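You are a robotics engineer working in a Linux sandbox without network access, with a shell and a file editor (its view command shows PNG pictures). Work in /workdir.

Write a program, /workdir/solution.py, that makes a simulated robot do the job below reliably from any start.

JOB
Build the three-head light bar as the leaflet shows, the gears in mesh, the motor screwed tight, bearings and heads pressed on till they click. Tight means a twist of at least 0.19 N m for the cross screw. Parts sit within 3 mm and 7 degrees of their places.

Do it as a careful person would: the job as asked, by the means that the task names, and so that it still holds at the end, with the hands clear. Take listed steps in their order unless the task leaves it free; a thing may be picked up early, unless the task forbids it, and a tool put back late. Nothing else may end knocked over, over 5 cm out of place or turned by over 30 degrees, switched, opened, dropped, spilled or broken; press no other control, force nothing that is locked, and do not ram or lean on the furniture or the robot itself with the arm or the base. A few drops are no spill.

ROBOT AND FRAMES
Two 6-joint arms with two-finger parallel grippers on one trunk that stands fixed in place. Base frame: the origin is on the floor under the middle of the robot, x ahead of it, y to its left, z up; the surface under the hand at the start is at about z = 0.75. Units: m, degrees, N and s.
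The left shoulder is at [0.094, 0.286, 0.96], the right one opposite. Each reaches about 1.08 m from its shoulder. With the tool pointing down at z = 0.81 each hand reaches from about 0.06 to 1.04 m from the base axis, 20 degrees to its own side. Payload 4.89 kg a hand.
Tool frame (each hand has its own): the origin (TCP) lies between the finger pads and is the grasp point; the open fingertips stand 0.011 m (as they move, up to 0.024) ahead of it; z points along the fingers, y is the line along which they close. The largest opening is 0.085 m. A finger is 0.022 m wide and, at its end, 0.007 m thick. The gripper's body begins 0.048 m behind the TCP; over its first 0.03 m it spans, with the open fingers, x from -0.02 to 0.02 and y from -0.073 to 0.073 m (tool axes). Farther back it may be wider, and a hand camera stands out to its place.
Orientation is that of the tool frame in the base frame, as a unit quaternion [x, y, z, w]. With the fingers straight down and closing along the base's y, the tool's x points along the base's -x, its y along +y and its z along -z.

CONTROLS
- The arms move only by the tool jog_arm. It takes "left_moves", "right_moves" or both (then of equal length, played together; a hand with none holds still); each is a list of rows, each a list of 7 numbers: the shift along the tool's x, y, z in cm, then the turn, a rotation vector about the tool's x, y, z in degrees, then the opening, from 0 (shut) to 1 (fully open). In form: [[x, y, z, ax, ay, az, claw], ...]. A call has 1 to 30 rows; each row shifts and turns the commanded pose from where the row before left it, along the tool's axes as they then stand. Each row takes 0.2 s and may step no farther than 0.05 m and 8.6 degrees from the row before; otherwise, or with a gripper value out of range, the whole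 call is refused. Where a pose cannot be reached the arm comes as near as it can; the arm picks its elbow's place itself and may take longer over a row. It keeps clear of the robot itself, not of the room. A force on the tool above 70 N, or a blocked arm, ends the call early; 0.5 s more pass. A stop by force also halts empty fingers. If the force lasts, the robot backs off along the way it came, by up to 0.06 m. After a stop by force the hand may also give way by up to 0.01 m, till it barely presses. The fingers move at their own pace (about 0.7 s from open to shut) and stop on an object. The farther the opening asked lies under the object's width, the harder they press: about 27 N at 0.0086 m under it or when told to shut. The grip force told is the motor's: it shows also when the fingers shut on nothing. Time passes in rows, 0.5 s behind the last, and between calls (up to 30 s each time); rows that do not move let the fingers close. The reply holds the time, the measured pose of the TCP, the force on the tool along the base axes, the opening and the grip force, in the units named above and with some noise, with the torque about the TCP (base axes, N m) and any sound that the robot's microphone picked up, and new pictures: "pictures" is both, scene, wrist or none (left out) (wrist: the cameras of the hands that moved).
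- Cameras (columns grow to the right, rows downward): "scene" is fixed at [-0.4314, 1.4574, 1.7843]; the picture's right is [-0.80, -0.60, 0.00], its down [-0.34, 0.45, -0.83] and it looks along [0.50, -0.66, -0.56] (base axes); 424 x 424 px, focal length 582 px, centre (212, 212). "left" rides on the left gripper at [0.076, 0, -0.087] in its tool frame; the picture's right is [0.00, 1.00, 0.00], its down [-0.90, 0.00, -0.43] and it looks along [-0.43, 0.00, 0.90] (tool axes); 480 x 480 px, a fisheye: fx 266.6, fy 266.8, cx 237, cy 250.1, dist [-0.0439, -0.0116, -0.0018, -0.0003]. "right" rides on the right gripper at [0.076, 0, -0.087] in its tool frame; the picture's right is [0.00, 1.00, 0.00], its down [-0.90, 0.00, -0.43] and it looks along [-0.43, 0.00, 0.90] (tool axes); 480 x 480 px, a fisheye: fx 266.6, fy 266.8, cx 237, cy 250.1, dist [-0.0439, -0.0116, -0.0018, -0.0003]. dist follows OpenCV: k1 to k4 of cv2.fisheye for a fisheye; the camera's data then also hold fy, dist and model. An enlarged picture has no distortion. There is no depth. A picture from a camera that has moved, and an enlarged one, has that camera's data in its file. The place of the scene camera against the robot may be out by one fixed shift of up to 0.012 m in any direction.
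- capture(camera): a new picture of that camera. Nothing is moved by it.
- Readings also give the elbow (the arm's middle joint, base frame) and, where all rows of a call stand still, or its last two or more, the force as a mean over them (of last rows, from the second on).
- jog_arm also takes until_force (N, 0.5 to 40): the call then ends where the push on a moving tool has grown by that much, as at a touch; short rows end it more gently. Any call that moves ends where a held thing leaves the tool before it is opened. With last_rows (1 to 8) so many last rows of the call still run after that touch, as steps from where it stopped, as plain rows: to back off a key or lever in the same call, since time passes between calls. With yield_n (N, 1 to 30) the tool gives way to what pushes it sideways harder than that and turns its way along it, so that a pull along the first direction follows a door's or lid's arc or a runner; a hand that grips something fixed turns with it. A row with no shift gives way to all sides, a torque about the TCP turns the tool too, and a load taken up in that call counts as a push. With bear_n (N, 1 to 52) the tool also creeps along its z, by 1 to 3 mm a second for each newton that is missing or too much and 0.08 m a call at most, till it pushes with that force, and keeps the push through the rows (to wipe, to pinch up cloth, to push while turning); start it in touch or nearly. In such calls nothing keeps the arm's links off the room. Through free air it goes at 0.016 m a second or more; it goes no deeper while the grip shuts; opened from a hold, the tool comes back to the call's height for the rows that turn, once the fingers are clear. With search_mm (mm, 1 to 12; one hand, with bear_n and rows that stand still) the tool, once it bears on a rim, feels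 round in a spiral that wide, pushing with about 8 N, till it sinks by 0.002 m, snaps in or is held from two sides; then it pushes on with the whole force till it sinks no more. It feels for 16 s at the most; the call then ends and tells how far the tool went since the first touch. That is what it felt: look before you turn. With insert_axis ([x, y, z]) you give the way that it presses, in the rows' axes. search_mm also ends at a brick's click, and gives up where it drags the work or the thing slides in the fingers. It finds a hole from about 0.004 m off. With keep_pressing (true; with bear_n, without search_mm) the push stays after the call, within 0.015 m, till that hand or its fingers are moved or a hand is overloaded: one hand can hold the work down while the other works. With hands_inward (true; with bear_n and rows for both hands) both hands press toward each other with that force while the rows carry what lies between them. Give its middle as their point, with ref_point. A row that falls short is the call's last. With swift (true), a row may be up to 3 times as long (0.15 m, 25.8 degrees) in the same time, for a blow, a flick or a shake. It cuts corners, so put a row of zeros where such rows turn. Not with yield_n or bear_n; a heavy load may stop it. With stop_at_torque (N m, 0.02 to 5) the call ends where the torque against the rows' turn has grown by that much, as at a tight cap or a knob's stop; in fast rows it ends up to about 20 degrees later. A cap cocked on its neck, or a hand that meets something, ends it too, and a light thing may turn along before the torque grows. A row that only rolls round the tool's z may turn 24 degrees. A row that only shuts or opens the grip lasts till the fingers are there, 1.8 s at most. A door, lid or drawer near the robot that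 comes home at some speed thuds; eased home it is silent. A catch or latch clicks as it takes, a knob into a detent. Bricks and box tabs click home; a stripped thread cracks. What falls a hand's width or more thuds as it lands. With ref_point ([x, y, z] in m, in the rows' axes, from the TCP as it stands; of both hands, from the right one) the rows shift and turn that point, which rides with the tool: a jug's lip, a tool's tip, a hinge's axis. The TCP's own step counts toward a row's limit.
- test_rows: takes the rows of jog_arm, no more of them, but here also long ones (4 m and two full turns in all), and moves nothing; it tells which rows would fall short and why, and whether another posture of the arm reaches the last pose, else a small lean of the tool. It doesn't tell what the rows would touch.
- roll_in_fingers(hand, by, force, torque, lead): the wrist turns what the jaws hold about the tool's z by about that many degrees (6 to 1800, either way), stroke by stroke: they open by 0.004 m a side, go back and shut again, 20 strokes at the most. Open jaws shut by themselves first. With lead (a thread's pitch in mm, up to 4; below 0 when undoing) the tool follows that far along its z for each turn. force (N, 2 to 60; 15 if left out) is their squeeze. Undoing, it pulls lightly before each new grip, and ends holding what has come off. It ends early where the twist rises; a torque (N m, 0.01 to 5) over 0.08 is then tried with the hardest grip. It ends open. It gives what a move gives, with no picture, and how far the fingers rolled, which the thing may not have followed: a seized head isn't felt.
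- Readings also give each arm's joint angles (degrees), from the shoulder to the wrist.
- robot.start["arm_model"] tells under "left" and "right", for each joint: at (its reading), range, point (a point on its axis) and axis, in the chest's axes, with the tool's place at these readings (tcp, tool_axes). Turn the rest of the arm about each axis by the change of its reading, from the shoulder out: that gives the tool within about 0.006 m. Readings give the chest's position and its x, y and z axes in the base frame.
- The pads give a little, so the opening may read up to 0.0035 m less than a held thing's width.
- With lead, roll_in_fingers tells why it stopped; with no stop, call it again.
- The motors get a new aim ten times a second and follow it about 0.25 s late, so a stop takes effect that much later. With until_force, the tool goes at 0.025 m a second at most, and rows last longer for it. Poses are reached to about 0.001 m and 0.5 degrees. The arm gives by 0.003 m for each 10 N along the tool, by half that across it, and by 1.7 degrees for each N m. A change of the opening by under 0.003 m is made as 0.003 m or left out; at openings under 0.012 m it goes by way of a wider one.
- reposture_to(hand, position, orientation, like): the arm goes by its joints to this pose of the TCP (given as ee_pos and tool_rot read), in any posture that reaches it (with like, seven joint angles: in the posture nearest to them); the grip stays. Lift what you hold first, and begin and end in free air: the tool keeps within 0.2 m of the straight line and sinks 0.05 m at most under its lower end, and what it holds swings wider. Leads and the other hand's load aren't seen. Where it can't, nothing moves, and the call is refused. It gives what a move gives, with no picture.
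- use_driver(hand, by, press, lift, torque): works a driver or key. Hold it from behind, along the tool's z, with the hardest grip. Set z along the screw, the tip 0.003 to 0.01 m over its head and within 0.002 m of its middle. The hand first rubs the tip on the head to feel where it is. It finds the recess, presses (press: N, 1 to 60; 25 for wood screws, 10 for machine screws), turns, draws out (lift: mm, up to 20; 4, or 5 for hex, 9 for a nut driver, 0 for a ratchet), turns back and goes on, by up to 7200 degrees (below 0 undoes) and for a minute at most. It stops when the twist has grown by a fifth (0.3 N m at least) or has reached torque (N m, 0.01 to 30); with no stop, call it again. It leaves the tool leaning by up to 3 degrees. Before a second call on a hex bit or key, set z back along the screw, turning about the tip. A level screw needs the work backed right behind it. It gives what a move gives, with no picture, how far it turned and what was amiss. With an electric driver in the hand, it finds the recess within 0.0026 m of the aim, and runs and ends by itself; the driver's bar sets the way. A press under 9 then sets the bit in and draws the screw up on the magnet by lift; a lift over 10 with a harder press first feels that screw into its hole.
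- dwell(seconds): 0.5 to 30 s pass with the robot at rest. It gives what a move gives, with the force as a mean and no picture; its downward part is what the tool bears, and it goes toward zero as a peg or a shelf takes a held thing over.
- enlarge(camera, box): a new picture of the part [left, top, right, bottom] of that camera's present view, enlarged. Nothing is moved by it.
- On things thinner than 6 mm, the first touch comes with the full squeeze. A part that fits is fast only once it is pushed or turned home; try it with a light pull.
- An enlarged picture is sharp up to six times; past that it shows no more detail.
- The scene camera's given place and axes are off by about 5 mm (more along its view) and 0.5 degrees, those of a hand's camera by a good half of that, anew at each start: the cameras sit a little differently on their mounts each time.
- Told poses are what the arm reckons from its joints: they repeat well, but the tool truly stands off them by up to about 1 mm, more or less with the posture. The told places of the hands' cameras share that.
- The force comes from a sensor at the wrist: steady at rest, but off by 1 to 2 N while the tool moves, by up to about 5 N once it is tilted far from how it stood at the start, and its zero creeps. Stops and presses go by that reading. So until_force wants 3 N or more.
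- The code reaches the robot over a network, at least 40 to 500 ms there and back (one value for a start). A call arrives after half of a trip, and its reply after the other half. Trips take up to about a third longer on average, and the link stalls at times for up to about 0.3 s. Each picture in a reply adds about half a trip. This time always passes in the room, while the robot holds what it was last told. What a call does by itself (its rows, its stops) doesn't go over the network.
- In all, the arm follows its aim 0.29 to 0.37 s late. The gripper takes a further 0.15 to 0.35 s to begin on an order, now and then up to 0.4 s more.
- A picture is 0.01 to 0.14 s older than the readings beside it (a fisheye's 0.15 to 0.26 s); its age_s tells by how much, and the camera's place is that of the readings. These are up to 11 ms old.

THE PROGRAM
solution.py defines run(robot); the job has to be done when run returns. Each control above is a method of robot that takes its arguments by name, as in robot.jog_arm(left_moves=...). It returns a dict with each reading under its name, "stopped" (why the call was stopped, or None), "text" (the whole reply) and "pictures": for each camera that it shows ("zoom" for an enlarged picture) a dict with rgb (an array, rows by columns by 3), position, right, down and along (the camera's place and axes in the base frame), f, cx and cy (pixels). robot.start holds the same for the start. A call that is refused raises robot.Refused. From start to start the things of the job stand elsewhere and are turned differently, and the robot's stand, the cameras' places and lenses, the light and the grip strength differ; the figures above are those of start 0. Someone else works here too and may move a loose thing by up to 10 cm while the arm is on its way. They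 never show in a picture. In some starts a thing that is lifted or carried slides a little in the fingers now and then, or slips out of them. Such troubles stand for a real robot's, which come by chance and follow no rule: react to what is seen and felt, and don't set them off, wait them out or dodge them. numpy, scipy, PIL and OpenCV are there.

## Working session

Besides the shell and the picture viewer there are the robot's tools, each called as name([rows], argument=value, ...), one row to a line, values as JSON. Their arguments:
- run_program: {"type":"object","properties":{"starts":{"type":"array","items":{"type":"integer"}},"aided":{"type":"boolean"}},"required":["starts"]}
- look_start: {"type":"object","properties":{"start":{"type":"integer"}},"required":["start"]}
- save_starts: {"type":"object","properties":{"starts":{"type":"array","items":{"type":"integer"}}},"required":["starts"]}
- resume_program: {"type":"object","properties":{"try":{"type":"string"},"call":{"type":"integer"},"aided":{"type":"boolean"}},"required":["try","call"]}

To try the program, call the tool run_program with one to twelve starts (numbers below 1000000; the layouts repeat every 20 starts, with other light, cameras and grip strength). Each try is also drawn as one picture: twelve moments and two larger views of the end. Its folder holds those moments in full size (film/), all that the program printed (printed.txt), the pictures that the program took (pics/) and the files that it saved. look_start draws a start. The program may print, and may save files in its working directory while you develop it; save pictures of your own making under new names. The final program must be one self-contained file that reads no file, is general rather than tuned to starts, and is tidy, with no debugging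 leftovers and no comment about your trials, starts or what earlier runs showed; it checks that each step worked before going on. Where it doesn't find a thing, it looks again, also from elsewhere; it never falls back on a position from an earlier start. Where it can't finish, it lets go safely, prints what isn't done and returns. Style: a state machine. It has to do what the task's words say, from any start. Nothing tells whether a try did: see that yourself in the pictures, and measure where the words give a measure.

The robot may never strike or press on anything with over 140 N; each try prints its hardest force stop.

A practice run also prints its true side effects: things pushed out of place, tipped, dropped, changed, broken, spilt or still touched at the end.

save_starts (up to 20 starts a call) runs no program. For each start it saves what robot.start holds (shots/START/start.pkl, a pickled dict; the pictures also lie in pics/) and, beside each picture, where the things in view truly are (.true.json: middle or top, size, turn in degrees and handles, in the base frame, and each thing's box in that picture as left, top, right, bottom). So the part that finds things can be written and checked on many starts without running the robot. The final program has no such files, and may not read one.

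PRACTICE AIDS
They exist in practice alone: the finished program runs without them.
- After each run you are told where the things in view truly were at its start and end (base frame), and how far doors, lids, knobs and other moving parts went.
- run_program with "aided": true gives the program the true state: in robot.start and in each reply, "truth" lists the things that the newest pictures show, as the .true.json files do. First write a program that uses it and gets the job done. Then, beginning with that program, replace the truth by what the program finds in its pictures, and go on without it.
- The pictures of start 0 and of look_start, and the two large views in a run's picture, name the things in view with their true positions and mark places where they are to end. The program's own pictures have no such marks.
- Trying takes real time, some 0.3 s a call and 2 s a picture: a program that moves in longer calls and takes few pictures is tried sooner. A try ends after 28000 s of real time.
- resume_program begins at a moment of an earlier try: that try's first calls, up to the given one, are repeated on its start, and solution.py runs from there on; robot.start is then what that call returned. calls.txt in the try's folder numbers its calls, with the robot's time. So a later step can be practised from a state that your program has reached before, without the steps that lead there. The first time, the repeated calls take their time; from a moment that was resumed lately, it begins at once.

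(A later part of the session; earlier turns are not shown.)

```bash
cd /workdir && cat src/10_geometry.py src/20_shapes.py src/30_fit.py
```

```text
"""Builds the three-head light bar in the order of the leaflet.

Frames: a pose is a 4x4 matrix. A part's frame has its origin in the middle of its foot and z up.
The "hand frame" is the tool frame turned half round its y axis, so that it lies along the base
axes when the fingers point straight down; the hand's camera then sits on its -x side.
"""
import copy
import itertools
from dataclasses import dataclass, field, replace
from enum import Enum, auto
from functools import cached_property, lru_cache

import cv2
import numpy as np
from scipy import ndimage
from scipy.spatial import ConvexHull, cKDTree
from scipy.spatial.transform import Rotation

MM = 1e-3
BENCH_Z = 0.75
UP = np.array([0.0, 0.0, 1.0])
LEVEL = np.eye(2, 3)


class Trouble(Exception):
    """A step did not go as planned."""


# ---------------------------------------------------------------------------------------------
# Geometry
# ---------------------------------------------------------------------------------------------

def pose(xyz=(0, 0, 0), yaw=0.0, pitch=0.0, roll=0.0):
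    out = np.eye(4)
    out[:3, :3] = Rotation.from_euler("ZYX", [yaw, pitch, roll], degrees=True).as_matrix()
    out[:3, 3] = xyz
    return out


def inverse(frame):
    out = np.eye(4)
    out[:3, :3] = frame[:3, :3].T
    out[:3, 3] = -frame[:3, :3].T @ frame[:3, 3]
    return out


def carry(frame, points):
    """Points given in a frame, as seen from outside it."""
    return np.asarray(points, float) @ frame[:3, :3].T + frame[:3, 3]


def shifted(frame, by):
    out = frame.copy()
    out[:3, 3] += by
    return out


def nudged(frame, step, pivot=(0, 0, 0)):
    """The frame turned by step[3:] (radians) about a point of its own and shifted by step[:3]."""
    out = np.eye(4)
    out[:3, :3] = Rotation.from_rotvec(step[3:]).as_matrix() @ frame[:3, :3]
    out[:3, 3] = carry(frame, pivot) + step[:3] - out[:3, :3] @ np.asarray(pivot, float)
    return out


def yaw_of(frame):
    """Heading in degrees, taken from the y axis so that a pitch leaves it unchanged."""
    return float(np.degrees(np.arctan2(-frame[0, 1], frame[1, 1])))


def tilt_of(frame):
    return float(np.degrees(np.arccos(np.clip(frame[2, 2], -1, 1))))


def wrap(angle, period=360.0):
    return (angle + period / 2) % period - period / 2


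def length(vector):
    return float(np.linalg.norm(vector))


def unit(vectors):
    return vectors / (np.linalg.norm(vectors, axis=-1, keepdims=True) + 1e-12)


def apart(a, b):
    """Level distance between the origins of two frames."""
    return length(a[:2, 3] - b[:2, 3])


def differ(a, b, lever=0.2):
    """Distance between two frames, a turn counting as its arc at the end of the lever."""
    return length(a[:3, 3] - b[:3, 3]) + lever * length(a[:3, :3] - b[:3, :3]) / np.sqrt(2)


class View:
    """A picture with its camera. The camera's frame has x to the right, y down and z ahead."""

    def __init__(self, picture, frame=None):
        self.picture = picture
        self.frame = self.told_frame(picture) if frame is None else frame
        self.focal = np.array([picture["f"], picture.get("fy", picture["f"])])
        self.centre = np.array([picture["cx"], picture["cy"]]) - 0.5
        self.dist = picture["dist"] if picture.get("model") == "fisheye" else None
        self.size = picture["rgb"].shape[0]
        self.hidden = np.zeros((self.size, self.size), np.uint8)

    @staticmethod
    def told_frame(picture):
        out = np.eye(4)
        axes = np.array([picture["right"], picture["down"], picture["along"]]).T
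        out[:3, :3] = Rotation.from_matrix(axes).as_matrix()
        out[:3, 3] = picture["position"]
        return out

    @property
    def eye(self):
        return self.frame[:3, 3]

    def smooth(self, sigma):
        return cv2.GaussianBlur(self.picture["rgb"].astype(np.float32), (0, 0), sigma)

    def _bend(self, angle):
        return 1 + np.polyval([*self.dist[::-1], 0], angle ** 2)

    def project(self, points):
        local = (points - self.eye) @ self.frame[:3, :3]
        if self.dist is None:
            flat = local[..., :2] / np.maximum(local[..., 2:], 5 * MM)
        else:
            off = np.linalg.norm(local[..., :2], axis=-1, keepdims=True) + 1e-12
            angle = np.minimum(np.arctan2(off, local[..., 2:]), 1.5)
            flat = local[..., :2] / off * angle * self._bend(angle)
        return flat * self.focal + self.centre

    def pixels_per_metre(self, point):
        return self.focal[0] / length(point - self.eye)

    def fill(self, mask, solids):
        """Paints convex solids, given by their corners, into a mask of the picture's size."""
        for corners in solids:
            hull = cv2.convexHull(np.clip(self.project(corners), -4000, 4000).astype(np.float32))
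            cv2.fillConvexPoly(mask, np.round(hull * 16).astype(np.int32), 1, shift=4)
        return mask

    def without(self, solids):
        """The same view, with what these solids cover left out."""
        view = copy.copy(self)
        view.hidden = self.fill(self.hidden.copy(), solids)
        return view


def sample(image, pixels, how=cv2.INTER_LINEAR, outside=0):
    """The image's values at an array of (column, row) places."""
    pixels = np.asarray(pixels, np.float32)
    if pixels.ndim == 2:
        return sample(image, pixels[None], how, outside)[0]
    return cv2.remap(image, pixels[..., 0], pixels[..., 1], how, borderValue=outside)


# ---------------------------------------------------------------------------------------------
# What the things look like: unions of convex solids, with marks on their faces (sizes in mm)
# ---------------------------------------------------------------------------------------------

# How the colour inside an edge differs from the colour outside it.
ANY = np.zeros(3)
BRIGHT = np.array([0.6, 0.5, 0.6])
DARK = -BRIGHT
RED = np.array([0.7, -0.6, -0.6])
YELLOW = np.array([1.0, 0.0, -1.0])
BLUE = np.array([-0.5, -0.7, 1.0])
NEAR, FAR = 1, -1


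def ring(radius, z, at=(0, 0), count=48):
    angle = np.arange(count) * 2 * np.pi / count
    return np.c_[at[0] + radius * np.cos(angle), at[1] + radius * np.sin(angle), np.full(count, z)] * MM


def turned(*profile, at=(0, 0), count=48):
    """A convex body of revolution from (radius, z) pairs."""
    return np.vstack([ring(radius, z, at, count) for radius, z in profile])


def mirrored(quarter, z):
    """An anticlockwise outline from its corners in the first quadrant, in short pieces since a
    fisheye bends long ones."""
    q = np.array(quarter, float)
    corners = np.vstack([q, q[::-1] * (-1, 1), -q, q[::-1] * (1, -1)])
    flat = np.vstack([np.linspace(a, b, 1 + int(length(b - a) / 50), endpoint=False)
                      for a, b in zip(corners, np.roll(corners, -1, 0))])
    return np.c_[flat, np.full(len(flat), z)] * MM


def prism(quarter, low, high):
    return np.vstack([mirrored(quarter, low), mirrored(quarter, high)])


def box(xs, ys, zs):
    return np.array(list(itertools.product(xs, ys, zs)), float) * MM


def teeth(count, root, tip, low, high):
    """Gear teeth, the first along x, with a ridge on top and below."""
    tooth = np.vstack([box([root - 0.3], (-2.35, 2.35), (low + 2, high - 2)),
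                       box([tip], (-0.6, 0.6), (low + 2, high - 2)),
                       box((root - 0.3, tip), [0], (low, high))])
    return [carry(pose(yaw=360 * k / count), tooth) for k in range(count)]


@dataclass
class Mark:
    """An anticlockwise level loop, seen from above: all of it, or only its NEAR or FAR side."""
    loop: np.ndarray
    cue: np.ndarray
    side: int = 0


@dataclass
class Shape:
    solids: list
    outline: object = None                      # colour cue of the outline; None leaves it unused
    marks: list = field(default_factory=list)

    def __post_init__(self):
        self.corners = np.vstack(self.solids)
        self.height = self.corners[:, 2].max()
        self.radius = np.linalg.norm(self.corners[:, :2], axis=1).max()
        self.middle = np.array([0, 0, (self.corners[:, 2].min() + self.height) / 2])
        self.reach = np.linalg.norm(self.corners - self.middle, axis=1).max()

    def at(self, frame):
        return [carry(frame, corners) for corners in self.solids]

    @cached_property
    def points(self):
        """Points some 3 mm apart all over its faces."""
        points = [self.corners]
        for solid in self.solids:
            for triangle in solid[ConvexHull(solid).simplices]:
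                count = 1 + int(np.ptp(triangle, axis=0).max() / (3 * MM))
                low, high = np.triu_indices(count + 1)
                points.append(np.c_[low, high - low, count - high] @ triangle / count)
        points = np.vstack(points)
        return points[np.unique(np.round(points / (3 * MM)) @ (1, 1e3, 1e6), return_index=True)[1]]


PLATE_Z = 33 * MM
SEATS_X = (-85.0, 18.0, 121.0)
IDLERS_X = (-33.5, 69.5)
MOTOR_X = -129.0
POSTS = ((MOTOR_X, -37.0), (MOTOR_X, 37.0))
ENDS_X = (-173.5, 173.5)
PINS = tuple(itertools.product(ENDS_X, (-30.0, 30.0)))

CHASSIS = Shape(
    [prism([(183.7, 52.2)], 0, 7), prism([(162.6, 50)], 7, 33), prism([(162.6, 52)], 7, 30)]
    + [turned((16.3, 33), (16.3, 37), at=(x, 0)) for x in SEATS_X]
    + [turned((8, 33), (8, 45), at=(x, 0)) for x in IDLERS_X]
    + [turned((4, 45), (4, 67), at=(x, 0)) for x in IDLERS_X]
    + [turned((4.2, 33), (4.2, 63.4), at=at) for at in POSTS]
    + [turned((3, 7), (3, 21.5), at=at) for at in PINS],
    marks=[Mark(mirrored([(162.6, 50)], 33), BRIGHT)]
    + [Mark(ring(16.25, 36.2, (x, 0)), ANY) for x in SEATS_X]
    + [Mark(ring(7.85, 45, (x, 0)), YELLOW) for x in IDLERS_X]
    + [Mark(ring(7.9, 33.3, (x, 0)), YELLOW, NEAR) for x in IDLERS_X]
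    + [Mark(ring(2.75, 67, (x, 0)), BRIGHT) for x in IDLERS_X]
    + [Mark(ring(2.75, 62.7, at), DARK) for at in POSTS])
BEARING = Shape(
    [turned((13, 0), (13, 11.4), (12.4, 12))],
    marks=[Mark(ring(10.75, 12.1), RED), Mark(ring(7.8, 12.1), -RED), Mark(ring(5.2, 11), DARK)])
SPINDLE = Shape(
    [turned((5, 0), (5, 10)), turned((25.2, 10), (25.2, 18)), turned((10.5, 18), (10.5, 59.3), (9.7, 60)),
     turned((7.9, 60), (7.9, 68.7), (6.5, 70))] + teeth(22, 25.2, 30.6, 10, 18), DARK)
IDLER = Shape(
    [turned((20.2, 0), (20.2, 8)), turned((10.3, 8), (10.3, 19.4), (9.7, 20))] + teeth(18, 20.2, 25.6, 0, 8),
    YELLOW, [Mark(ring(4.3, 20), DARK)])
SLEEVE = Shape([turned((8.05, 0), (8.05, 26.1), (7.45, 26.7))], ANY, [Mark(ring(4.55, 25.6), DARK)])
MOTOR = Shape(
    [prism([(21, 16), (16, 21)], 18.7, 45), prism([(21, 21.5), (9.1, 46.1)], 14.7, 18.7), turned((13, 0), (13, 14.7))],
    ANY, [Mark(ring(7.95, 45), DARK), Mark(ring(4.05, 45), BRIGHT)]
    + [Mark(ring(4.55, 18.7, (0, y)), ANY) for _, y in POSTS])
SCREW = Shape([turned((2.1, 0), (2.85, 1.2), (2.85, 14)), turned((5.35, 14), (5.35, 17.1), (4.4, 18.2))], ANY,
              [Mark(ring(4.4, 18.2), ANY), Mark(ring(2.9, 18.2), ANY), Mark(ring(5.35, 17.1), ANY, NEAR)])
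HEAD = Shape(
    [turned((17, 0), (23, 6), (23, 38.8), (21.8, 40))], DARK,
    [Mark(ring(19.4, 40), BRIGHT, NEAR), Mark(ring(19.0, 37.7), BRIGHT, FAR)]
    + [Mark(ring(23.1, z), DARK, NEAR) for z in (13, 18)] + [Mark(ring(23.3, z), BRIGHT, NEAR) for z in (11.1, 16.1)])
BLOCK = Shape([prism([(52, 8.1), (50.1, 10)], 0, 36)], ANY)
DRIVER = Shape(
    [turned((8, 91.8), (12.3, 95.8), (12.3, 99), (11, 113.4)),
     np.vstack([turned((11, 113.4), (11.7, 194), (10.5, 195.5)), turned((15.7, 142.5), (15.7, 182), count=6)])], BLUE)
STAND = Shape([prism([(35, 52.5)], 0, 70)], None, [Mark(mirrored([(35, 52.5)], 70), ANY), Mark(ring(5.2, 70), DARK)])
LONG_RACK = Shape([prism([(26, 102.5)], 0, 16)], RED)
SHORT_RACK = Shape([prism([(20, 45)], 0, 16)], RED)


def finger_reach(opening):
    """How far the fingertips stand ahead of the TCP."""
    return np.sqrt(0.0572 ** 2 - (opening / 2 - 0.0057) ** 2) - 0.0331


def hand_shape(opening):
    half, tip = opening / 2 / MM, -finger_reach(opening) / MM
    finger = [box((-11, 11), (half, half + 7), (tip, tip + 37.5)),
              box((-7.5, 7.5), (half + 7, half + 13), (tip + 6.5, tip + 43)),
              np.vstack([box((-14, 14), (half + 4, half + 31), [tip + 39]), box((-18, 18), (12, 68), (70, 88))])]
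    return Shape(finger + [solid * (1, -1, 1) for solid in finger]
                 + [np.vstack([box((-11, 11), (-40, 40), [48]), box((-20, 20), (-40, 40), (53, 100))]),
                    turned((39, 100), (43, 190), count=12),
                    box((30, 55), (-15, 15), (82, 130)), box((-97, -38), (-13, 13), (80, 130))])


# ---------------------------------------------------------------------------------------------
# Fitting a shape to the edges in pictures
# ---------------------------------------------------------------------------------------------

@dataclass
class Edges:
    points: np.ndarray      # on the shape, in its own frame
    pixels: np.ndarray
    normals: np.ndarray     # outward, in the picture
    cues: np.ndarray


def loop_edges(view, frame, loop, spacing):
    """Evenly spaced points round a closed loop, with their pixels and outward normals."""
    flat = np.clip(view.project(carry(frame, loop)), -4000, 4000)
    steps = np.roll(flat, -1, 0) - flat
    sizes = np.linalg.norm(steps, axis=1) + 1e-9
    ends = np.cumsum(sizes)
    count = int(np.clip(ends[-1] / spacing, 12, 1500))
    along = (np.arange(count) + 0.5) * ends[-1] / count
    side = np.searchsorted(ends, along)
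    share = 1 - (ends[side] - along) / sizes[side]
    points = loop[side] + (np.roll(loop, -1, 0) - loop)[side] * share[:, None]
    sense = np.sign(np.sum(flat[:, 0] * steps[:, 1] - flat[:, 1] * steps[:, 0]))
    normals = sense * steps[side][:, ::-1] * (1, -1) / sizes[side, None]
    return points, view.project(carry(frame, points)), normals


def expected_edges(view, shape, frame, spacing=4.0):
    """The edges of a shape that should show in a view."""
    solids = shape.at(frame)
    blank = np.zeros_like(view.hidden)
    hidden = cv2.dilate(view.hidden, np.ones((7, 7), np.uint8))
    hidden[:4] = hidden[-4:] = hidden[:, :4] = hidden[:, -4:] = 1
    loops = []
    if shape.outline is not None:
        body = view.fill(blank.copy(), solids)
        for own, placed in zip(shape.solids, solids):
            order = cv2.convexHull(view.project(placed).astype(np.float32), returnPoints=False)
            loops.append((Mark(own[order[:, 0]], shape.outline), body))
    eye = carry(inverse(frame), view.eye)
    covers = {}
    for mark in shape.marks:
        level = mark.loop[0, 2]
        if eye[2] - level > 0.2 * length(eye - mark.loop.mean(0)):
            if level not in covers:
                covers[level] = view.fill(blank.copy(), [carry(frame, np.maximum(own, (-1, -1, level)))
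                                                         for own in shape.solids if own[:, 2].max() > level + 2.5 * MM])
            loops.append((mark, covers[level]))
    found = [(np.zeros((0, 3)), np.zeros((0, 2)), np.zeros((0, 2)), np.zeros((0, 3)))]
    for mark, cover in loops:
        points, pixels, normals = loop_edges(view, frame, mark.loop, spacing)
        free = ((sample(hidden, pixels, cv2.INTER_NEAREST, 1) == 0)
                & (sample(cover, pixels + 2 * normals, cv2.INTER_NEAREST) == 0))
        if mark.side:
            free &= mark.side * (unit(points - mark.loop.mean(0)) * unit(eye - points)).sum(1) > 0.12
        found.append((points[free], pixels[free], normals[free], np.tile(mark.cue, (free.sum(), 1))))
    return Edges(*map(np.vstack, zip(*found)))


def contrast(step, cues):
    """How strongly colour steps (edge, place, channel) answer to their edges' cues."""
    wanted = np.einsum("epc,ec->ep", step, cues)
    return np.where(cues.any(1)[:, None], wanted, np.linalg.norm(step, axis=2))


def find_edges(image, edges, reach):
    """For each expected edge: how far out the picture's edge lies (pixels), and how strong it is."""
    reach = int(np.ceil(reach))
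    offsets = np.arange(-reach - 2, reach + 3)
    profile = sample(image, edges.pixels[:, None] + edges.normals[:, None] * offsets[None, :, None])
    strength = contrast(profile[:, :-2] - profile[:, 2:], edges.cues)
    before, here, after = strength[:, :-2], strength[:, 1:-1], strength[:, 2:]
    offsets = offsets[2:-2]
    peaks = np.where((here >= before) & (here > after), np.maximum(here, 0), 0)
    best = np.arange(len(here)), (np.sqrt(peaks) * np.exp(-0.7 * (offsets / reach) ** 2)).argmax(1)
    bend = np.minimum(before[best] - 2 * here[best] + after[best], -1e-6)
    return offsets[best[1]] + np.clip((before[best] - after[best]) / (2 * bend), -0.5, 0.5), peaks[best]


def slide(views, shape, frame, ranges):
    """Slides a shape both ways along some vectors to where the pictures agree best.
    Returns (score, frame)."""
    spans = np.linalg.norm(ranges, axis=1) * views[0].pixels_per_metre(carry(frame, shape.middle))
    stride = max(spans.max() / (44 / len(spans)), 1.5)
    shares = np.meshgrid(*(np.linspace(-1, 1, 2 * int(np.ceil(span / stride)) + 1) for span in spans))
    moves = np.stack(shares, -1).reshape(-1, len(spans)) @ ranges
    scores = -np.linalg.norm(moves, axis=1) * MM
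    for view in views:
        edges = expected_edges(view, shape, frame, spacing=7.0)
        if len(edges.points) >= 12:
            image = view.smooth(0.5 * stride)
            some = slice(None, None, 1 + len(edges.points) * len(moves) // 300000)
            pixels = view.project(carry(frame, edges.points[some])[:, None] + moves)
            across = stride * edges.normals[some, None]
            step = sample(image, pixels - across) - sample(image, pixels + across)
            inside = np.abs(pixels - view.size / 2).max(2) < view.size / 2 - stride - 1
            scores += (np.clip(contrast(step, edges.cues[some]) / 40, 0, 1) * inside).mean(0)
    return float(scores.max()), shifted(frame, moves[scores.argmax()])


def best_slide(views, shape, frames, ranges):
    """The best frame that sliding finds from any of these."""
    return max((slide(views, shape, frame, ranges) for frame in frames), key=lambda found: found[0])[1]


@dataclass
class Fit:
    frame: np.ndarray
    match: float            # share of the expected edges that the pictures show, in the worst direction
    step: np.ndarray        # the fitted numbers


def best_fit(fits):
    return max(fits, key=lambda fit: fit.match)


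def fit_edges(views, shape, arrange, spread, reaches):
    """Robust least squares. arrange(step) gives the shape's frame and those of the cameras;
    spread says how far each number of the step is expected to stray from zero."""
    images = [view.smooth(1.0) for view in views]
    spread = np.asarray(spread, float)
    step = np.zeros(len(spread))

    def place(trial):
        frame, cameras = arrange(trial)
        for view, camera in zip(views, cameras):
            view.frame = camera
        return frame

    def observe(reach):
        frame, seen = place(step), []
        for view, image in zip(views, images):
            edges = expected_edges(view, shape, frame)
            if len(edges.points):
                span = max(reach * view.pixels_per_metre(carry(frame, edges.points.mean(0))), 2.0)
                seen.append((view, edges, span, *find_edges(image, edges, span)))
        return seen

    def misses(trial, seen):
        frame = place(trial)
        return np.concatenate([((view.project(carry(frame, e.points)) - e.pixels) * e.normals).sum(1) - offset
                               for view, e, _, offset, _ in seen])

    for reach in reaches:
        seen = observe(reach)
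        if not seen:
            return Fit(place(step), 0.0, step)
        trust = np.concatenate([np.clip((strength - 4) / 25, 0, 1) for *_, strength in seen])
        spans = np.concatenate([np.full(len(offset), span) for _, _, span, offset, _ in seen])
        miss = misses(step, seen)
        slopes = np.array([(misses(step + 1e-5 * axis, seen) - miss) / 1e-5 for axis in np.eye(len(step))]).T
        change = np.zeros(len(step))
        for width in (1.0, 0.5, 0.3, 0.25, 0.25):
            weight = 0.15 * trust / (1 + ((miss + slopes @ change) / (width * spans)) ** 2) ** 2
            normal = slopes.T @ (weight[:, None] * slopes) + np.diag(spread ** -2.0)
            change = -np.linalg.solve(normal, slopes.T @ (weight * miss) + step / spread ** 2)
        step = step + change
    shown, expected = np.zeros((2, 2)), np.eye(2)
    for view, edges, span, *found in observe(0.6 * MM):
        uncued = find_edges(images[views.index(view)], replace(edges, cues=0 * edges.cues), span)
        hits = edges.normals[np.any([(np.abs(offset) < max(1.3, span / 2)) & (strength > least)
                                     for (offset, strength), least in ((found, 7), (uncued, 14))], axis=0)]
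        shown, expected = shown + hits.T @ hits, expected + edges.normals.T @ edges.normals
    return Fit(place(step), float(np.linalg.eigvals(np.linalg.solve(expected, shown)).real.min()), step)


def fit_pose(views, shape, frame, shift_mm, turn_deg, reach=2 * MM, pivot=None):
    """Refines a shape's frame; shift_mm and turn_deg say how far off it may be along each axis."""
    pivot = shape.middle if pivot is None else pivot
    cameras = [view.frame for view in views]
    spread = np.r_[np.multiply(shift_mm, MM), np.radians(turn_deg)]
    reaches = [*np.geomspace(reach, 0.5 * MM, 4), 0.4 * MM]
    return fit_edges(views, shape, lambda step: (nudged(frame, step, pivot), cameras), spread, reaches)
```

```bash
cd /workdir && cat src/40_survey.py
```

```text
# ---------------------------------------------------------------------------------------------
# Finding the things on the bench
# ---------------------------------------------------------------------------------------------

CELL = 2 * MM
PART, WOOD, PLASTIC = range(3)


@dataclass(eq=False)
class Kind:
    name: str
    shape: Shape
    count: int
    period: float           # the turn in degrees after which it looks the same; 0 if it is round
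    stuff: int
    level: float            # height of the face that shows most from above, mm
    colour: tuple           # of that face: lightness, redness and blueness against the bench
    rests: tuple = ()       # (pitch, roll) of the ways it can lie when fallen, the handiest first


chassis = Kind("chassis", CHASSIS, 1, 180, PART, 30, (0.15, 0.33, 0.13))
spindle = Kind("spindle", SPINDLE, 3, 360 / 22, PART, 20, (-1.05, 0.28, 0.12), ((21, 0), (113, 0)))
long_rack = Kind("spindle rack", LONG_RACK, 1, 180, WOOD, 16, (-0.1, 0.68, -0.34))
stand = Kind("driver stand", STAND, 1, 180, WOOD, 70, (0.0, 0.68, -0.32))
motor = Kind("motor", MOTOR, 1, 180, PART, 24, (0.06, 0.3, 0.12), ((0, 24), (90, 0)))
block = Kind("end block", BLOCK, 2, 180, PART, 36, (-0.65, 0.3, 0.13), ((90, 0), (0, 90), (180, 0)))
head = Kind("head", HEAD, 3, 0, PART, 39, (0.2, 0.24, 0.15), ((90, 0), (180, 0)))
idler = Kind("idler", IDLER, 2, 20, PART, 8, (0.27, 0.36, -0.1), ((50, 0), (143, 0), (180, 0)))
bearing = Kind("bearing", BEARING, 3, 0, PART, 12, (-0.3, 0.57, 0.07), ((90, 0),))
sleeve = Kind("sleeve", SLEEVE, 2, 0, PART, 24, (0.18, 0.32, 0.08), ((90, 0),))
screw = Kind("screw", SCREW, 2, 0, PART, 17, (0.04, 0.24, 0.08), ((79, 0), (180, 0)))
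short_rack = Kind("screw rack", SHORT_RACK, 1, 180, WOOD, 16, (-0.1, 0.63, -0.32))
driver = Kind("driver", DRIVER, 1, 60, PLASTIC, 150, (-0.6, -0.05, 0.85), ((0, 88),))
unknown = Kind("unknown thing", SCREW, 0, 0, PART, 0, ())
SOUGHT = (spindle, long_rack, stand, motor, block, head, idler, bearing, sleeve, screw, short_rack)
RACK_LIFT = 6 * MM      # a spindle stands that much higher in its rack


@dataclass(eq=False)
class Thing:
    kind: Kind
    frame: np.ndarray
    shape: Shape = None

    def __post_init__(self):
        self.shape = self.shape or self.kind.shape

    @property
    def solids(self):
        return self.shape.at(self.frame)

    @property
    def middle(self):
        return carry(self.frame, self.shape.middle)

    @property
    def top(self):
        return carry(self.frame, self.shape.corners)[:, 2].max()

    @property
    def floor(self):
        return max(carry(self.frame, self.shape.corners)[:, 2].min(), BENCH_Z)

    @property
    def fallen(self):
        return tilt_of(self.frame) > 10 or self.floor > BENCH_Z + 0.01


def is_green(rgb):
    red, green, blue = np.moveaxis(rgb, 2, 0)
    return (green > 1.22 * red) & (green > 1.03 * blue) & (green > 45)


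def colours(view):
    """Lightness, redness and blueness of each pixel, as logarithms against the bench near it."""
    rgb = view.smooth(0.7) + 4
    bench = is_green(rgb) & (view.hidden == 0)
    if bench.sum() < 100:
        return np.zeros_like(rgb)
    rgb = np.log(rgb / np.median(rgb[bench], axis=0))
    weight = bench.astype(np.float32)
    nearby = cv2.GaussianBlur(rgb * weight[..., None], (0, 0), 25)
    rgb -= nearby / (cv2.GaussianBlur(weight, (0, 0), 25)[..., None] + 0.02)
    return rgb @ np.float32([[0, 1, 0], [1, -1, -1], [0, 0, 1]])


def ramp(values, zero, one):
    return np.clip((values - zero) / (one - zero), 0, 1)


def level_grid(low, high, step):
    xs, ys = np.meshgrid(np.arange(low[0], high[0], step), np.arange(low[1], high[1], step), indexing="ij")
    return np.dstack([xs, ys, np.full(xs.shape, BENCH_Z)])


def bench_extent(views):
    """The corners of the largest green patch at the bench's height."""
    grid = level_grid((0, -1.2), (1.4, 1.2), 4 * MM)
    green = np.maximum.reduce([sample(np.uint8(is_green(view.smooth(1.0) + 1)), view.project(grid), cv2.INTER_NEAREST)
                               for view in views])
    labels, _ = ndimage.label(cv2.morphologyEx(green, cv2.MORPH_OPEN, np.ones((5, 5))))
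    patch = grid[labels == 1 + np.bincount(labels.ravel())[1:].argmax(), :2]
    return patch.min(0), patch.max(0)


def footprint(shape, yaw):
    """Weights for the inside of a shape seen from above, and for a band round it."""
    fine, half = 4, int(shape.radius / CELL) + 6
    size = (2 * half + 1) * fine
    mask = np.zeros((size, size), np.uint8)
    for corners in shape.at(pose(yaw=yaw)):
        cv2.fillConvexPoly(mask, cv2.convexHull(np.int32(corners[:, 1::-1] / CELL * fine + size / 2)), 1)
    gap = cv2.distanceTransform(1 - mask, cv2.DIST_L2, 3) * CELL / fine
    parts = [cv2.resize(np.float32(part), None, fx=1 / fine, fy=1 / fine, interpolation=cv2.INTER_AREA)
             for part in (mask, (gap > 1.5 * MM) & (gap < 8 * MM))]
    return [part / part.sum() for part in parts]


class Survey:
    """Wide views of the bench, merged into maps at any height. What is explained is left out."""

    def __init__(self, views, low, high):
        self.views = views
        self.grid = level_grid(low - 0.02, high + 0.02, CELL)
        self.layers = []
        for view in views:
            colour = colours(view)
            _, red, blue = np.moveaxis(colour, 2, 0)
            wood, plastic = ramp(red, 0.42, 0.55) * ramp(blue, -0.1, -0.2), ramp(blue, 0.3, 0.5)
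            part = ramp(red, 0.07, 0.2) * (1 - cv2.dilate(wood + plastic, np.ones((3, 3))))
            self.layers.append((np.dstack([part, wood, plastic]), colour, self.bench_mask(view, red < 0.1)))

    def bench_mask(self, view, green):
        """The part of a picture that the bench's top takes up: the hull of its green."""
        cells = sample(np.uint8(green & is_green(view.smooth(0.7))), view.project(self.grid), cv2.INTER_NEAREST)
        cells = cv2.findNonZero(cv2.morphologyEx(cells, cv2.MORPH_OPEN, np.ones((9, 9))))
        mask = np.zeros_like(view.hidden)
        if cells is not None:
            columns, rows = cv2.convexHull(cells)[:, 0].T
            corners = self.grid[rows, columns]
            rim = np.linspace(corners, np.roll(corners, -1, 0), 30, axis=1).reshape(-1, 3)
            cv2.fillPoly(mask, [np.int32(view.project(rim).round())], 1)
        return cv2.erode(mask, np.ones((3, 3)))

    def explain(self, thing):
        self.views = [view.without(thing.solids) for view in self.views]
        return thing

    def nearest_views(self, frame):
        return sorted(self.views, key=lambda view: apart(view.frame, frame))[:3]

    def merged(self, level, stuff):
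        """Maps of how much each cell looks like that stuff, of its colour and of how well it is seen.
        A view counts little where wood hides a part or a part hides wood."""
        total = np.zeros(self.grid.shape[:2] + (5,), np.float32)
        for view, (stuffs, colour, on_bench) in zip(self.views, self.layers):
            under = (view.eye[:2] - self.grid[0, 0, :2]) / CELL
            near = tuple(slice(max(0, int(at - 125)), int(at + 125)) for at in under)
            points = self.grid[near] + level * UP
            pixels = view.project(points)
            free = on_bench * (1 - cv2.dilate(view.hidden, np.ones((7, 7), np.uint8)))
            shares = sample(stuffs, pixels)
            other = (shares.max(2) - shares[..., stuff]) * (stuff != PLASTIC)
            weight = (sample(free, pixels, cv2.INTER_NEAREST) * (1.1 - other)
                      * np.exp(-((points - view.eye)[..., :2] ** 2).sum(2) / 0.12 ** 2))
            values = np.dstack([shares[..., stuff], sample(colour, pixels), np.ones(weight.shape)])
            total[near] += weight[..., None] * values
        mean = total / (total[..., 4:] + 0.005)
        return mean[..., 0], mean[..., 1:4], mean[..., 4]

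    def candidates(self, kind):
        """The frames at which outline and colour fit an upright thing of that kind, the best first."""
        share, colour, seen = self.merged(kind.level * MM, kind.stuff)
        best, yaws = np.zeros_like(share), np.zeros_like(share)
        for yaw in np.arange(0, 180, np.degrees(5 * MM / kind.shape.radius)) if kind.period == 180 else [0]:
            inside, band = footprint(kind.shape, yaw)
            score = cv2.filter2D(share - 0.5 * seen, -1, inside - band, borderType=cv2.BORDER_CONSTANT)
            yaws[score > best] = yaw
            best = np.maximum(best, score)
        found = []
        for cell in zip(*np.nonzero((best > 0.3) & (best == ndimage.maximum_filter(best, 9)))):
            inside, _ = footprint(kind.shape, yaws[cell])
            cells = (np.indices(inside.shape).transpose(1, 2, 0) - len(inside) // 2 + cell)[..., ::-1]
            tint = np.tensordot(inside, sample(colour, cells), 2) / ((inside * sample(seen, cells)).sum() + 0.01)
            score = best[cell] - 0.1 * length((tint - kind.colour) / (0.2, 0.1, 0.07))
            if score > (0.3 if kind.stuff == WOOD else 0.42):
                found.append((score, pose(self.grid[cell], yaws[cell])))
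        frames = []
        for _, frame in sorted(found, key=lambda entry: -entry[0]):
            if all(apart(frame, other) > min(kind.shape.radius, 0.025) for other in frames):
                frames.append(frame)
        return frames

    def find(self, kind, count, places=None):
        """Up to so many upright things of a kind: anywhere, or only at the given places."""
        frames = [frame for frame in (self.candidates(kind) if count > 0 else [])
                  if places is None or any(apart(frame, place) < 8 * MM for place in places)]
        if kind is stand:       # its sides show and blur its outline
            frames = [best_slide(self.nearest_views(frame), STAND, [frame @ pose(yaw=yaw) for yaw in range(0, 180, 5)],
                                 0.025 * LEVEL) for frame in frames[:count]]
        fits = [fit_pose(self.nearest_views(frame), kind.shape, frame, (1.5, 1.5, 0.01),
                         (0.01, 0.01, 3 if kind.period == 180 else 0.01), reach=max(3 * MM, 0.08 * kind.shape.radius))
                for frame in frames[:count]]
        things = [self.explain(Thing(kind, fit.frame)) for fit in fits]
        if kind is stand and things and self.holds_driver(things[0].frame):
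            things.append(self.explain(Thing(driver, things[0].frame)))
        return things

    def find_chassis(self, known):
        """The chassis' frame or None. The marks on the plate tell which end is which."""
        shape = known.shape if known else CHASSIS
        plate, fittings = Shape(shape.solids, marks=shape.marks[:1]), Shape(shape.solids, marks=shape.marks[1:])
        fits = []
        found = [frame @ pose((x, 0, 0)) for frame in self.candidates(chassis)[:1] for x in (0, -0.03, 0.03)]
        for frame in ([known.frame] if known else []) + found:
            views = self.nearest_views(frame)
            frame = slide(views[:1], plate, frame, 0.025 * LEVEL)[1]
            fits.append(fit_pose(views, plate, frame, (5, 5, 0.01), (0.01, 0.01, 2), reach=5 * MM))
        if not fits or (fit := best_fit(fits)).match < 0.1:
            return None
        views, ways = self.nearest_views(fit.frame), (fit.frame, fit.frame @ pose(yaw=180))
        return max(ways, key=lambda way: slide(views, fittings, way, 4 * MM * LEVEL)[0])

    def holds_driver(self, frame):
        """Whether the handle's blue shows over the stand that has this frame."""
        axis = carry(frame, np.outer(np.arange(100, 170, 5) * MM, UP))
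        return np.median([sample(colours(view), view.project(axis))[:, 2] for view in self.nearest_views(frame)]) > 0.4

    def clutter(self):
        """All that is still unexplained: points on the large patches, and the small ones as things. A large
        patch is taken to rise away from the robot as the leaflet does, and a blue one to be as high as a bin."""
        part, wood, plastic = (self.merged(8 * MM, stuff)[0] for stuff in (PART, WOOD, PLASTIC))
        blue = cv2.morphologyEx(np.uint8(plastic > 0.5), cv2.MORPH_OPEN, np.ones((25, 25)))
        blue = cv2.dilate(blue, np.ones((15, 15)))
        taken = cv2.morphologyEx(np.uint8(part + wood + plastic > 0.53), cv2.MORPH_OPEN, np.ones((3, 3))) | blue
        labels, count = ndimage.label(taken)
        large, small = [], []
        for patch in (labels == label for label in range(1, count + 1)):
            size = np.sqrt(patch.sum()) * CELL
            if size > 0.1:
                height = np.minimum(0.16 * blue + 1.9 * CELL * np.cumsum(patch, axis=0) + 0.015, 0.29)
                patch[::2] = patch[:, ::2] = False
                large.append(self.grid[patch] + height[patch, None] * UP)
            else:
                middle = self.grid[patch].mean(0)
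                outline = (self.grid[patch] - middle)[ConvexHull(self.grid[patch, :2]).vertices]
                solid = np.vstack([outline, outline + min(size, 0.06) * UP])
                small.append(Thing(unknown, pose(middle), Shape([solid])))
        return large, small


class Bench:
    """What is known of the things on the bench. The work is the chassis with all that is built on."""

    def __init__(self, views):
        self.low, self.high = bench_extent(views)
        self.work = None
        self.built = []
        self.loose = []
        self.clutter = []

    def all(self, kind):
        return [thing for thing in self.loose if thing.kind is kind]

    def missing(self, kind):
        return kind.count - self.built.count(kind) - len(self.all(kind))

    def recognise(self, views):
        low, high = bench_extent(views)
        self.low, self.high = np.maximum(self.low, low), np.minimum(self.high, high)
        survey = Survey(views, self.low, self.high)
        frame = survey.find_chassis(self.work)
        if frame is None:
            raise Trouble("the chassis is not in sight")
        if self.built:
            frame = min((frame, frame @ pose(yaw=180)), key=lambda way: differ(way, self.work.frame))
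        if self.work is None:
            self.work = Thing(chassis, frame)
        elif differ(frame, self.work.frame) > 5 * MM:
            self.work.frame = frame
        survey.explain(self.work)
        places = {kind: [thing.frame for thing in self.all(kind)] for kind in SOUGHT}
        self.loose = [thing for kind in SOUGHT for thing in survey.find(kind, len(places[kind]), places[kind])]
        for kind in SOUGHT:
            self.loose += survey.find(kind, self.missing(kind))
        for rack, thing in itertools.product(self.all(long_rack), self.all(spindle)):
            if (np.abs(carry(inverse(rack.frame), thing.middle)) < LONG_RACK.corners.max(0))[:2].all():
                thing.frame = shifted(thing.frame, RACK_LIFT * UP)
        self.clutter, unexplained = survey.clutter()
        self.loose += unexplained

    def obstacles(self, but=None):
        things = [thing for thing in (self.work, *self.loose) if thing and thing is not but]
        points = [carry(thing.frame, thing.shape.points) for thing in things]
        return np.vstack([np.zeros((0, 3)), *self.clutter, *points])

    def strays(self, view, near):
        """Unexplained things that a wide view shows near a frame."""
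        survey = Survey([view], self.low, self.high)
        for thing in (self.work, *self.loose):
            survey.explain(thing)
        known = cKDTree(self.obstacles()[:, :2])
        return [thing for thing in survey.clutter()[1] if apart(thing.frame, near) < 0.09
                and thing.shape.height > 7 * MM and known.query(thing.middle[:2])[0] > 7 * MM]

    def build_in(self, kind, place):
        self.built.append(kind)
        self.work.shape = Shape(self.work.shape.solids + kind.shape.at(place), marks=CHASSIS.marks)
```

```bash
cd /workdir && cat src/50_arm.py
```

```text
# ---------------------------------------------------------------------------------------------
# One arm with its gripper and camera
# ---------------------------------------------------------------------------------------------

FLIP = np.diag([-1.0, 1.0, -1.0])       # between the tool's axes and the hand frame's
CAMERA_AT = np.array([-0.0764, 0.0, 0.087])
WIDEST = 0.085
CALL_ROWS = 30
LINK_RADIUS = 0.055


@lru_cache(maxsize=None)
def hand_hull(opening_mm):
    """The corners of the hand and the planes round each of its pieces, left open toward the wrist
    so that they also hold the way by which the hand comes."""
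    shape = hand_shape(opening_mm * MM)
    pieces = [np.unique(ConvexHull(solid).equations.round(6), axis=0) for solid in shape.solids]
    return shape.corners, [planes[planes[:, 2] < 0.9] for planes in pieces]


class Arm:
    def __init__(self, robot, side):
        self.robot, self.side = robot, side
        self.clicks = 0
        self.read(robot.start)
        self.aim = self.frame.copy()
        self.opening = min(self.width, WIDEST)
        self.load = None                    # the thing in the fingers
        self.held = np.eye(4)               # its frame in the hand frame
        self.lens = robot.start["pictures"][side]
        self.mount = inverse(self.frame) @ View.told_frame(self.lens)
        self.mount_error = np.eye(4)
        model = robot.start["arm_model"][side]
        points, across = np.array(model["point"]), np.array(model["axis"][1])
        links = np.diff(points[[1, 3, 4]], axis=0)
        self.base = robot.start["chest position"] + points[0]
        self.span = np.linalg.norm(links - np.outer(links @ across, across), axis=1).sum()
        self.side_offset = (points[6] - points[0]) @ across
        self.wrist_link = abs((points[6] - points[5]) @ model["axis"][5])
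        self.hand_length = abs((points[5] - model["tcp"]) @ model["axis"][6])

    def read(self, reply):
        self.frame = pose(reply[self.side + "_ee_pos"])
        self.frame[:3, :3] = Rotation.from_quat(reply[self.side + "_tool_rot"]).as_matrix() @ FLIP
        self.force = np.array(reply.get(self.side + "_mean force", reply[self.side + "_wrist_force"]))
        self.torque = np.array(reply[self.side + "_ft_torque"])
        self.width = reply[self.side + "_grip_width"]
        self.clicks += "snap" in str(reply.get("heard"))
        return reply

    # -- reach and room

    def range_to(self, frame):
        return length(frame[:2, 3] - self.base[:2])

    def bearing_to(self, frame):
        return float(np.degrees(np.arctan2(*(frame[:3, 3] - self.base)[1::-1])))

    def heading_to(self, frame):
        """The turn of the arm's first joint that puts the hand at a frame."""
        wrist = frame @ pose(self.hand_length * UP)
        return self.bearing_to(wrist) - np.degrees(np.arcsin(self.side_offset / max(self.range_to(wrist), 0.2)))

    def posture(self, frame, most_roll=165):
        """The hand's yaw as the joints count it and the line from elbow to wrist; None if out of reach."""
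        wrist = carry(frame, self.hand_length * UP) - self.base
        other_base = min(length((point - self.base * (1, -1, 1))[:2]) for point in (frame[:3, 3], self.base + wrist))
        if min(self.range_to(frame), length(wrist[:2])) < 0.21 or other_base < 0.33:
            return None
        heading = self.heading_to(frame)
        across = pose(yaw=heading)[:3, 1]
        outward = unit(np.cross(across, frame[:3, 2]))
        corner = wrist - self.wrist_link * outward
        forearm = corner - self.side_offset * across
        roll = np.degrees(np.arctan2(-outward @ frame[:3, 1], outward @ frame[:3, 0]))
        if not 0.165 < length(forearm) < self.span - 0.006 or abs(roll) > most_roll:
            return None
        rise = np.sqrt(self.span ** 2 - length(forearm) ** 2) / 2
        elbow = forearm / 2 + rise * unit(np.cross(forearm, across))
        yaw = heading + roll + wrap(yaw_of(frame) - heading - roll)
        return yaw, self.base + np.array([elbow, forearm, corner, wrist])

    def turn_to(self, frame):
        """How far the hand has to turn on its way to a frame within reach."""
        here, heading = self.posture(self.aim, 180), self.heading_to(self.aim)
        return self.posture(frame, 180)[0] - (here[0] if here else heading + wrap(yaw_of(self.aim) - heading))

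    def clearance(self, frame, opening, obstacles):
        """The least distance of hand and forearm from the obstacles and the bench; -1 if out of reach."""
        posture = self.posture(frame, 180)
        if posture is None:
            return -1.0
        corners, pieces = hand_hull(round(opening / MM))
        local = carry(inverse(frame), obstacles)
        local = local[(np.abs(local[:, :2]).max(1) < 0.13) & (local[:, 2] > -0.06)]
        gaps = [(local @ planes[:, :3].T + planes[:, 3]).max(1) for planes in pieces]
        tall = obstacles[obstacles[:, 2] > posture[1][:, 2].min() - 2 * LINK_RADIUS]
        for start, end in zip(posture[1], posture[1][1:]):
            along = np.clip((tall - start) @ (end - start) / length(end - start) ** 2, 0, 1)
            gaps.append(np.linalg.norm(tall - start - np.outer(along, end - start), axis=1) - LINK_RADIUS)
        gaps += [3 * (carry(frame, corners)[:, 2] - BENCH_Z), posture[1][:, 2] - LINK_RADIUS - BENCH_Z]
        return float(np.concatenate(gaps).min())

    # -- moving

    def marks(self, frames, stride):
        """Poses that lead from the present aim through the frames, no farther apart than the stride."""
        marks = [self.aim]
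        for end in frames:
            start = marks[-1]
            move = np.r_[end[:3, 3] - start[:3, 3], Rotation.from_matrix(end[:3, :3] @ start[:3, :3].T).as_rotvec()]
            count = int(np.ceil(max(length(move[:3]) / stride, np.degrees(length(move[3:])) / 8.4, 1)))
            marks += [nudged(start, move * k / count) for k in range(1, count + 1)]
        return marks[1:]

    def jog(self, marks, pivot=(0, 0, 0), **options):
        """One call that goes through the marks. Returns why it was stopped, if it was."""
        rows = []
        for start, end in zip([self.aim, *marks], marks):
            step = inverse(start @ pose(pivot)) @ end @ pose(pivot)
            turn = Rotation.from_matrix(step[:3, :3]).as_rotvec(degrees=True)
            rows.append(np.r_[100 * FLIP @ step[:3, 3], FLIP @ turn, self.opening / WIDEST].round(6).tolist())
        call = {self.side + "_moves": rows, **({"ref_point": (FLIP @ pivot).tolist()} if any(pivot) else {})}
        stopped = self.read(self.robot.jog_arm(**call, **options))["stopped"]
        self.aim = marks[-1]
        if not stopped and not options and differ(self.frame, self.aim) > 0.025:
            stopped = "it fell short"
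        if stopped or options:
            self.anchor()
        return stopped

    def anchor(self):
        """Takes the aim from the readings, allowing for how far the arm gives under its load."""
        self.aim = shifted(self.frame, -self.force * (0.15, 0.15, 0.3) * MM * (length(self.force) > 3))

    def follow(self, frames, stride=0.045, rest=0):
        """Moves through the frames in free air, and stays for some rows at the last."""
        marks = self.marks([*frames, *[frames[-1]] * rest], stride)
        while marks:
            stopped = self.jog(marks[:CALL_ROWS])
            if not stopped:
                marks = marks[CALL_ROWS:]
            elif self.load is None and "held thing" in stopped:      # a part that the fingertips pressed
                marks = self.marks(marks[np.argmin([differ(mark, self.frame) for mark in marks]):], stride)
            else:
                raise Trouble(f"the {self.side} arm stopped: {stopped}")
        if rest:
            self.aim = self.frame.copy()

    def settle(self, frame):
        """Goes to a frame nearby and corrects what the readings say is missing."""
        for _ in range(3):
            self.follow([frame], stride=0.02, rest=3)
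            if apart(self.frame, frame) < 0.35 * MM:
                break

    def feel(self, frame, force):
        """Goes slowly toward a frame. Tells whether a touch ended the move."""
        stopped = self.jog(self.marks([frame], max(2 * MM, length(frame[:3, 3] - self.aim[:3, 3]) / 25)),
                           until_force=force)
        if stopped and "as much as was asked" not in stopped:
            raise Trouble(f"the {self.side} arm stopped: {stopped}")
        return bool(stopped)

    def bear(self, force):
        """Pushes along the fingers till what is under them clicks or gives way no more."""
        for _ in range(4):
            clicks = self.clicks
            self.jog([self.aim] * 4, bear_n=force)
            if self.clicks > clicks or self.force[2] > 0.6 * force:
                break

    def feel_round(self, force, width_mm):
        """Pushes straight down and feels round in a spiral till what is held sinks."""
        self.jog([self.aim] * 4, bear_n=force, search_mm=width_mm, insert_axis=(-FLIP @ self.aim[2, :3]).tolist())

    def roll(self, start, angles, pivot, **options):
        """Turns from a frame about a line along the fingers, one row for each angle."""
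        return self.jog([start @ pose(pivot, angle) @ pose(-pivot) for angle in angles], pivot, **options)

    def twist(self, degrees, pivot, force):
        """Turns a little while pushing, and reads the torque at rest."""
        self.roll(self.aim, [degrees] * 3, pivot, bear_n=force)
        return self.torque[2]

    def set_opening(self, opening):
        self.opening = float(min(opening, WIDEST))
        self.follow([self.aim] * 3)
        self.anchor()

    # -- looking

    def _view(self, picture):
        camera = View.told_frame(picture)
        camera[:3, 3] = carry(self.frame, CAMERA_AT)
        return View(picture, camera @ self.mount_error).without(hand_shape(self.width).at(self.frame)[:-2])

    def wide_view(self):
        view = self._view(self.robot.capture(camera=self.side)["pictures"][self.side])
        return view.without(self.load.shape.at(self.frame @ self.held)) if self.load else view

    def close_view(self, points, margin):
        """An enlarged picture that shows the points with a margin round them."""
        camera = View(self.lens, self.frame @ self.mount @ self.mount_error)
        points = np.atleast_2d(points)
        pixels = camera.project(points)
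        extra = margin * camera.pixels_per_metre(points.mean(0))
        low = np.clip(pixels.min(0) - extra, (95, 45), (355, 400))
        high = np.clip(pixels.max(0) + extra, low + 30, (385, 430))
        reply = self.robot.enlarge(camera=self.side, box=[int(round(v)) for v in (*low, *high)])
        return self._view(reply["pictures"]["zoom"])
```

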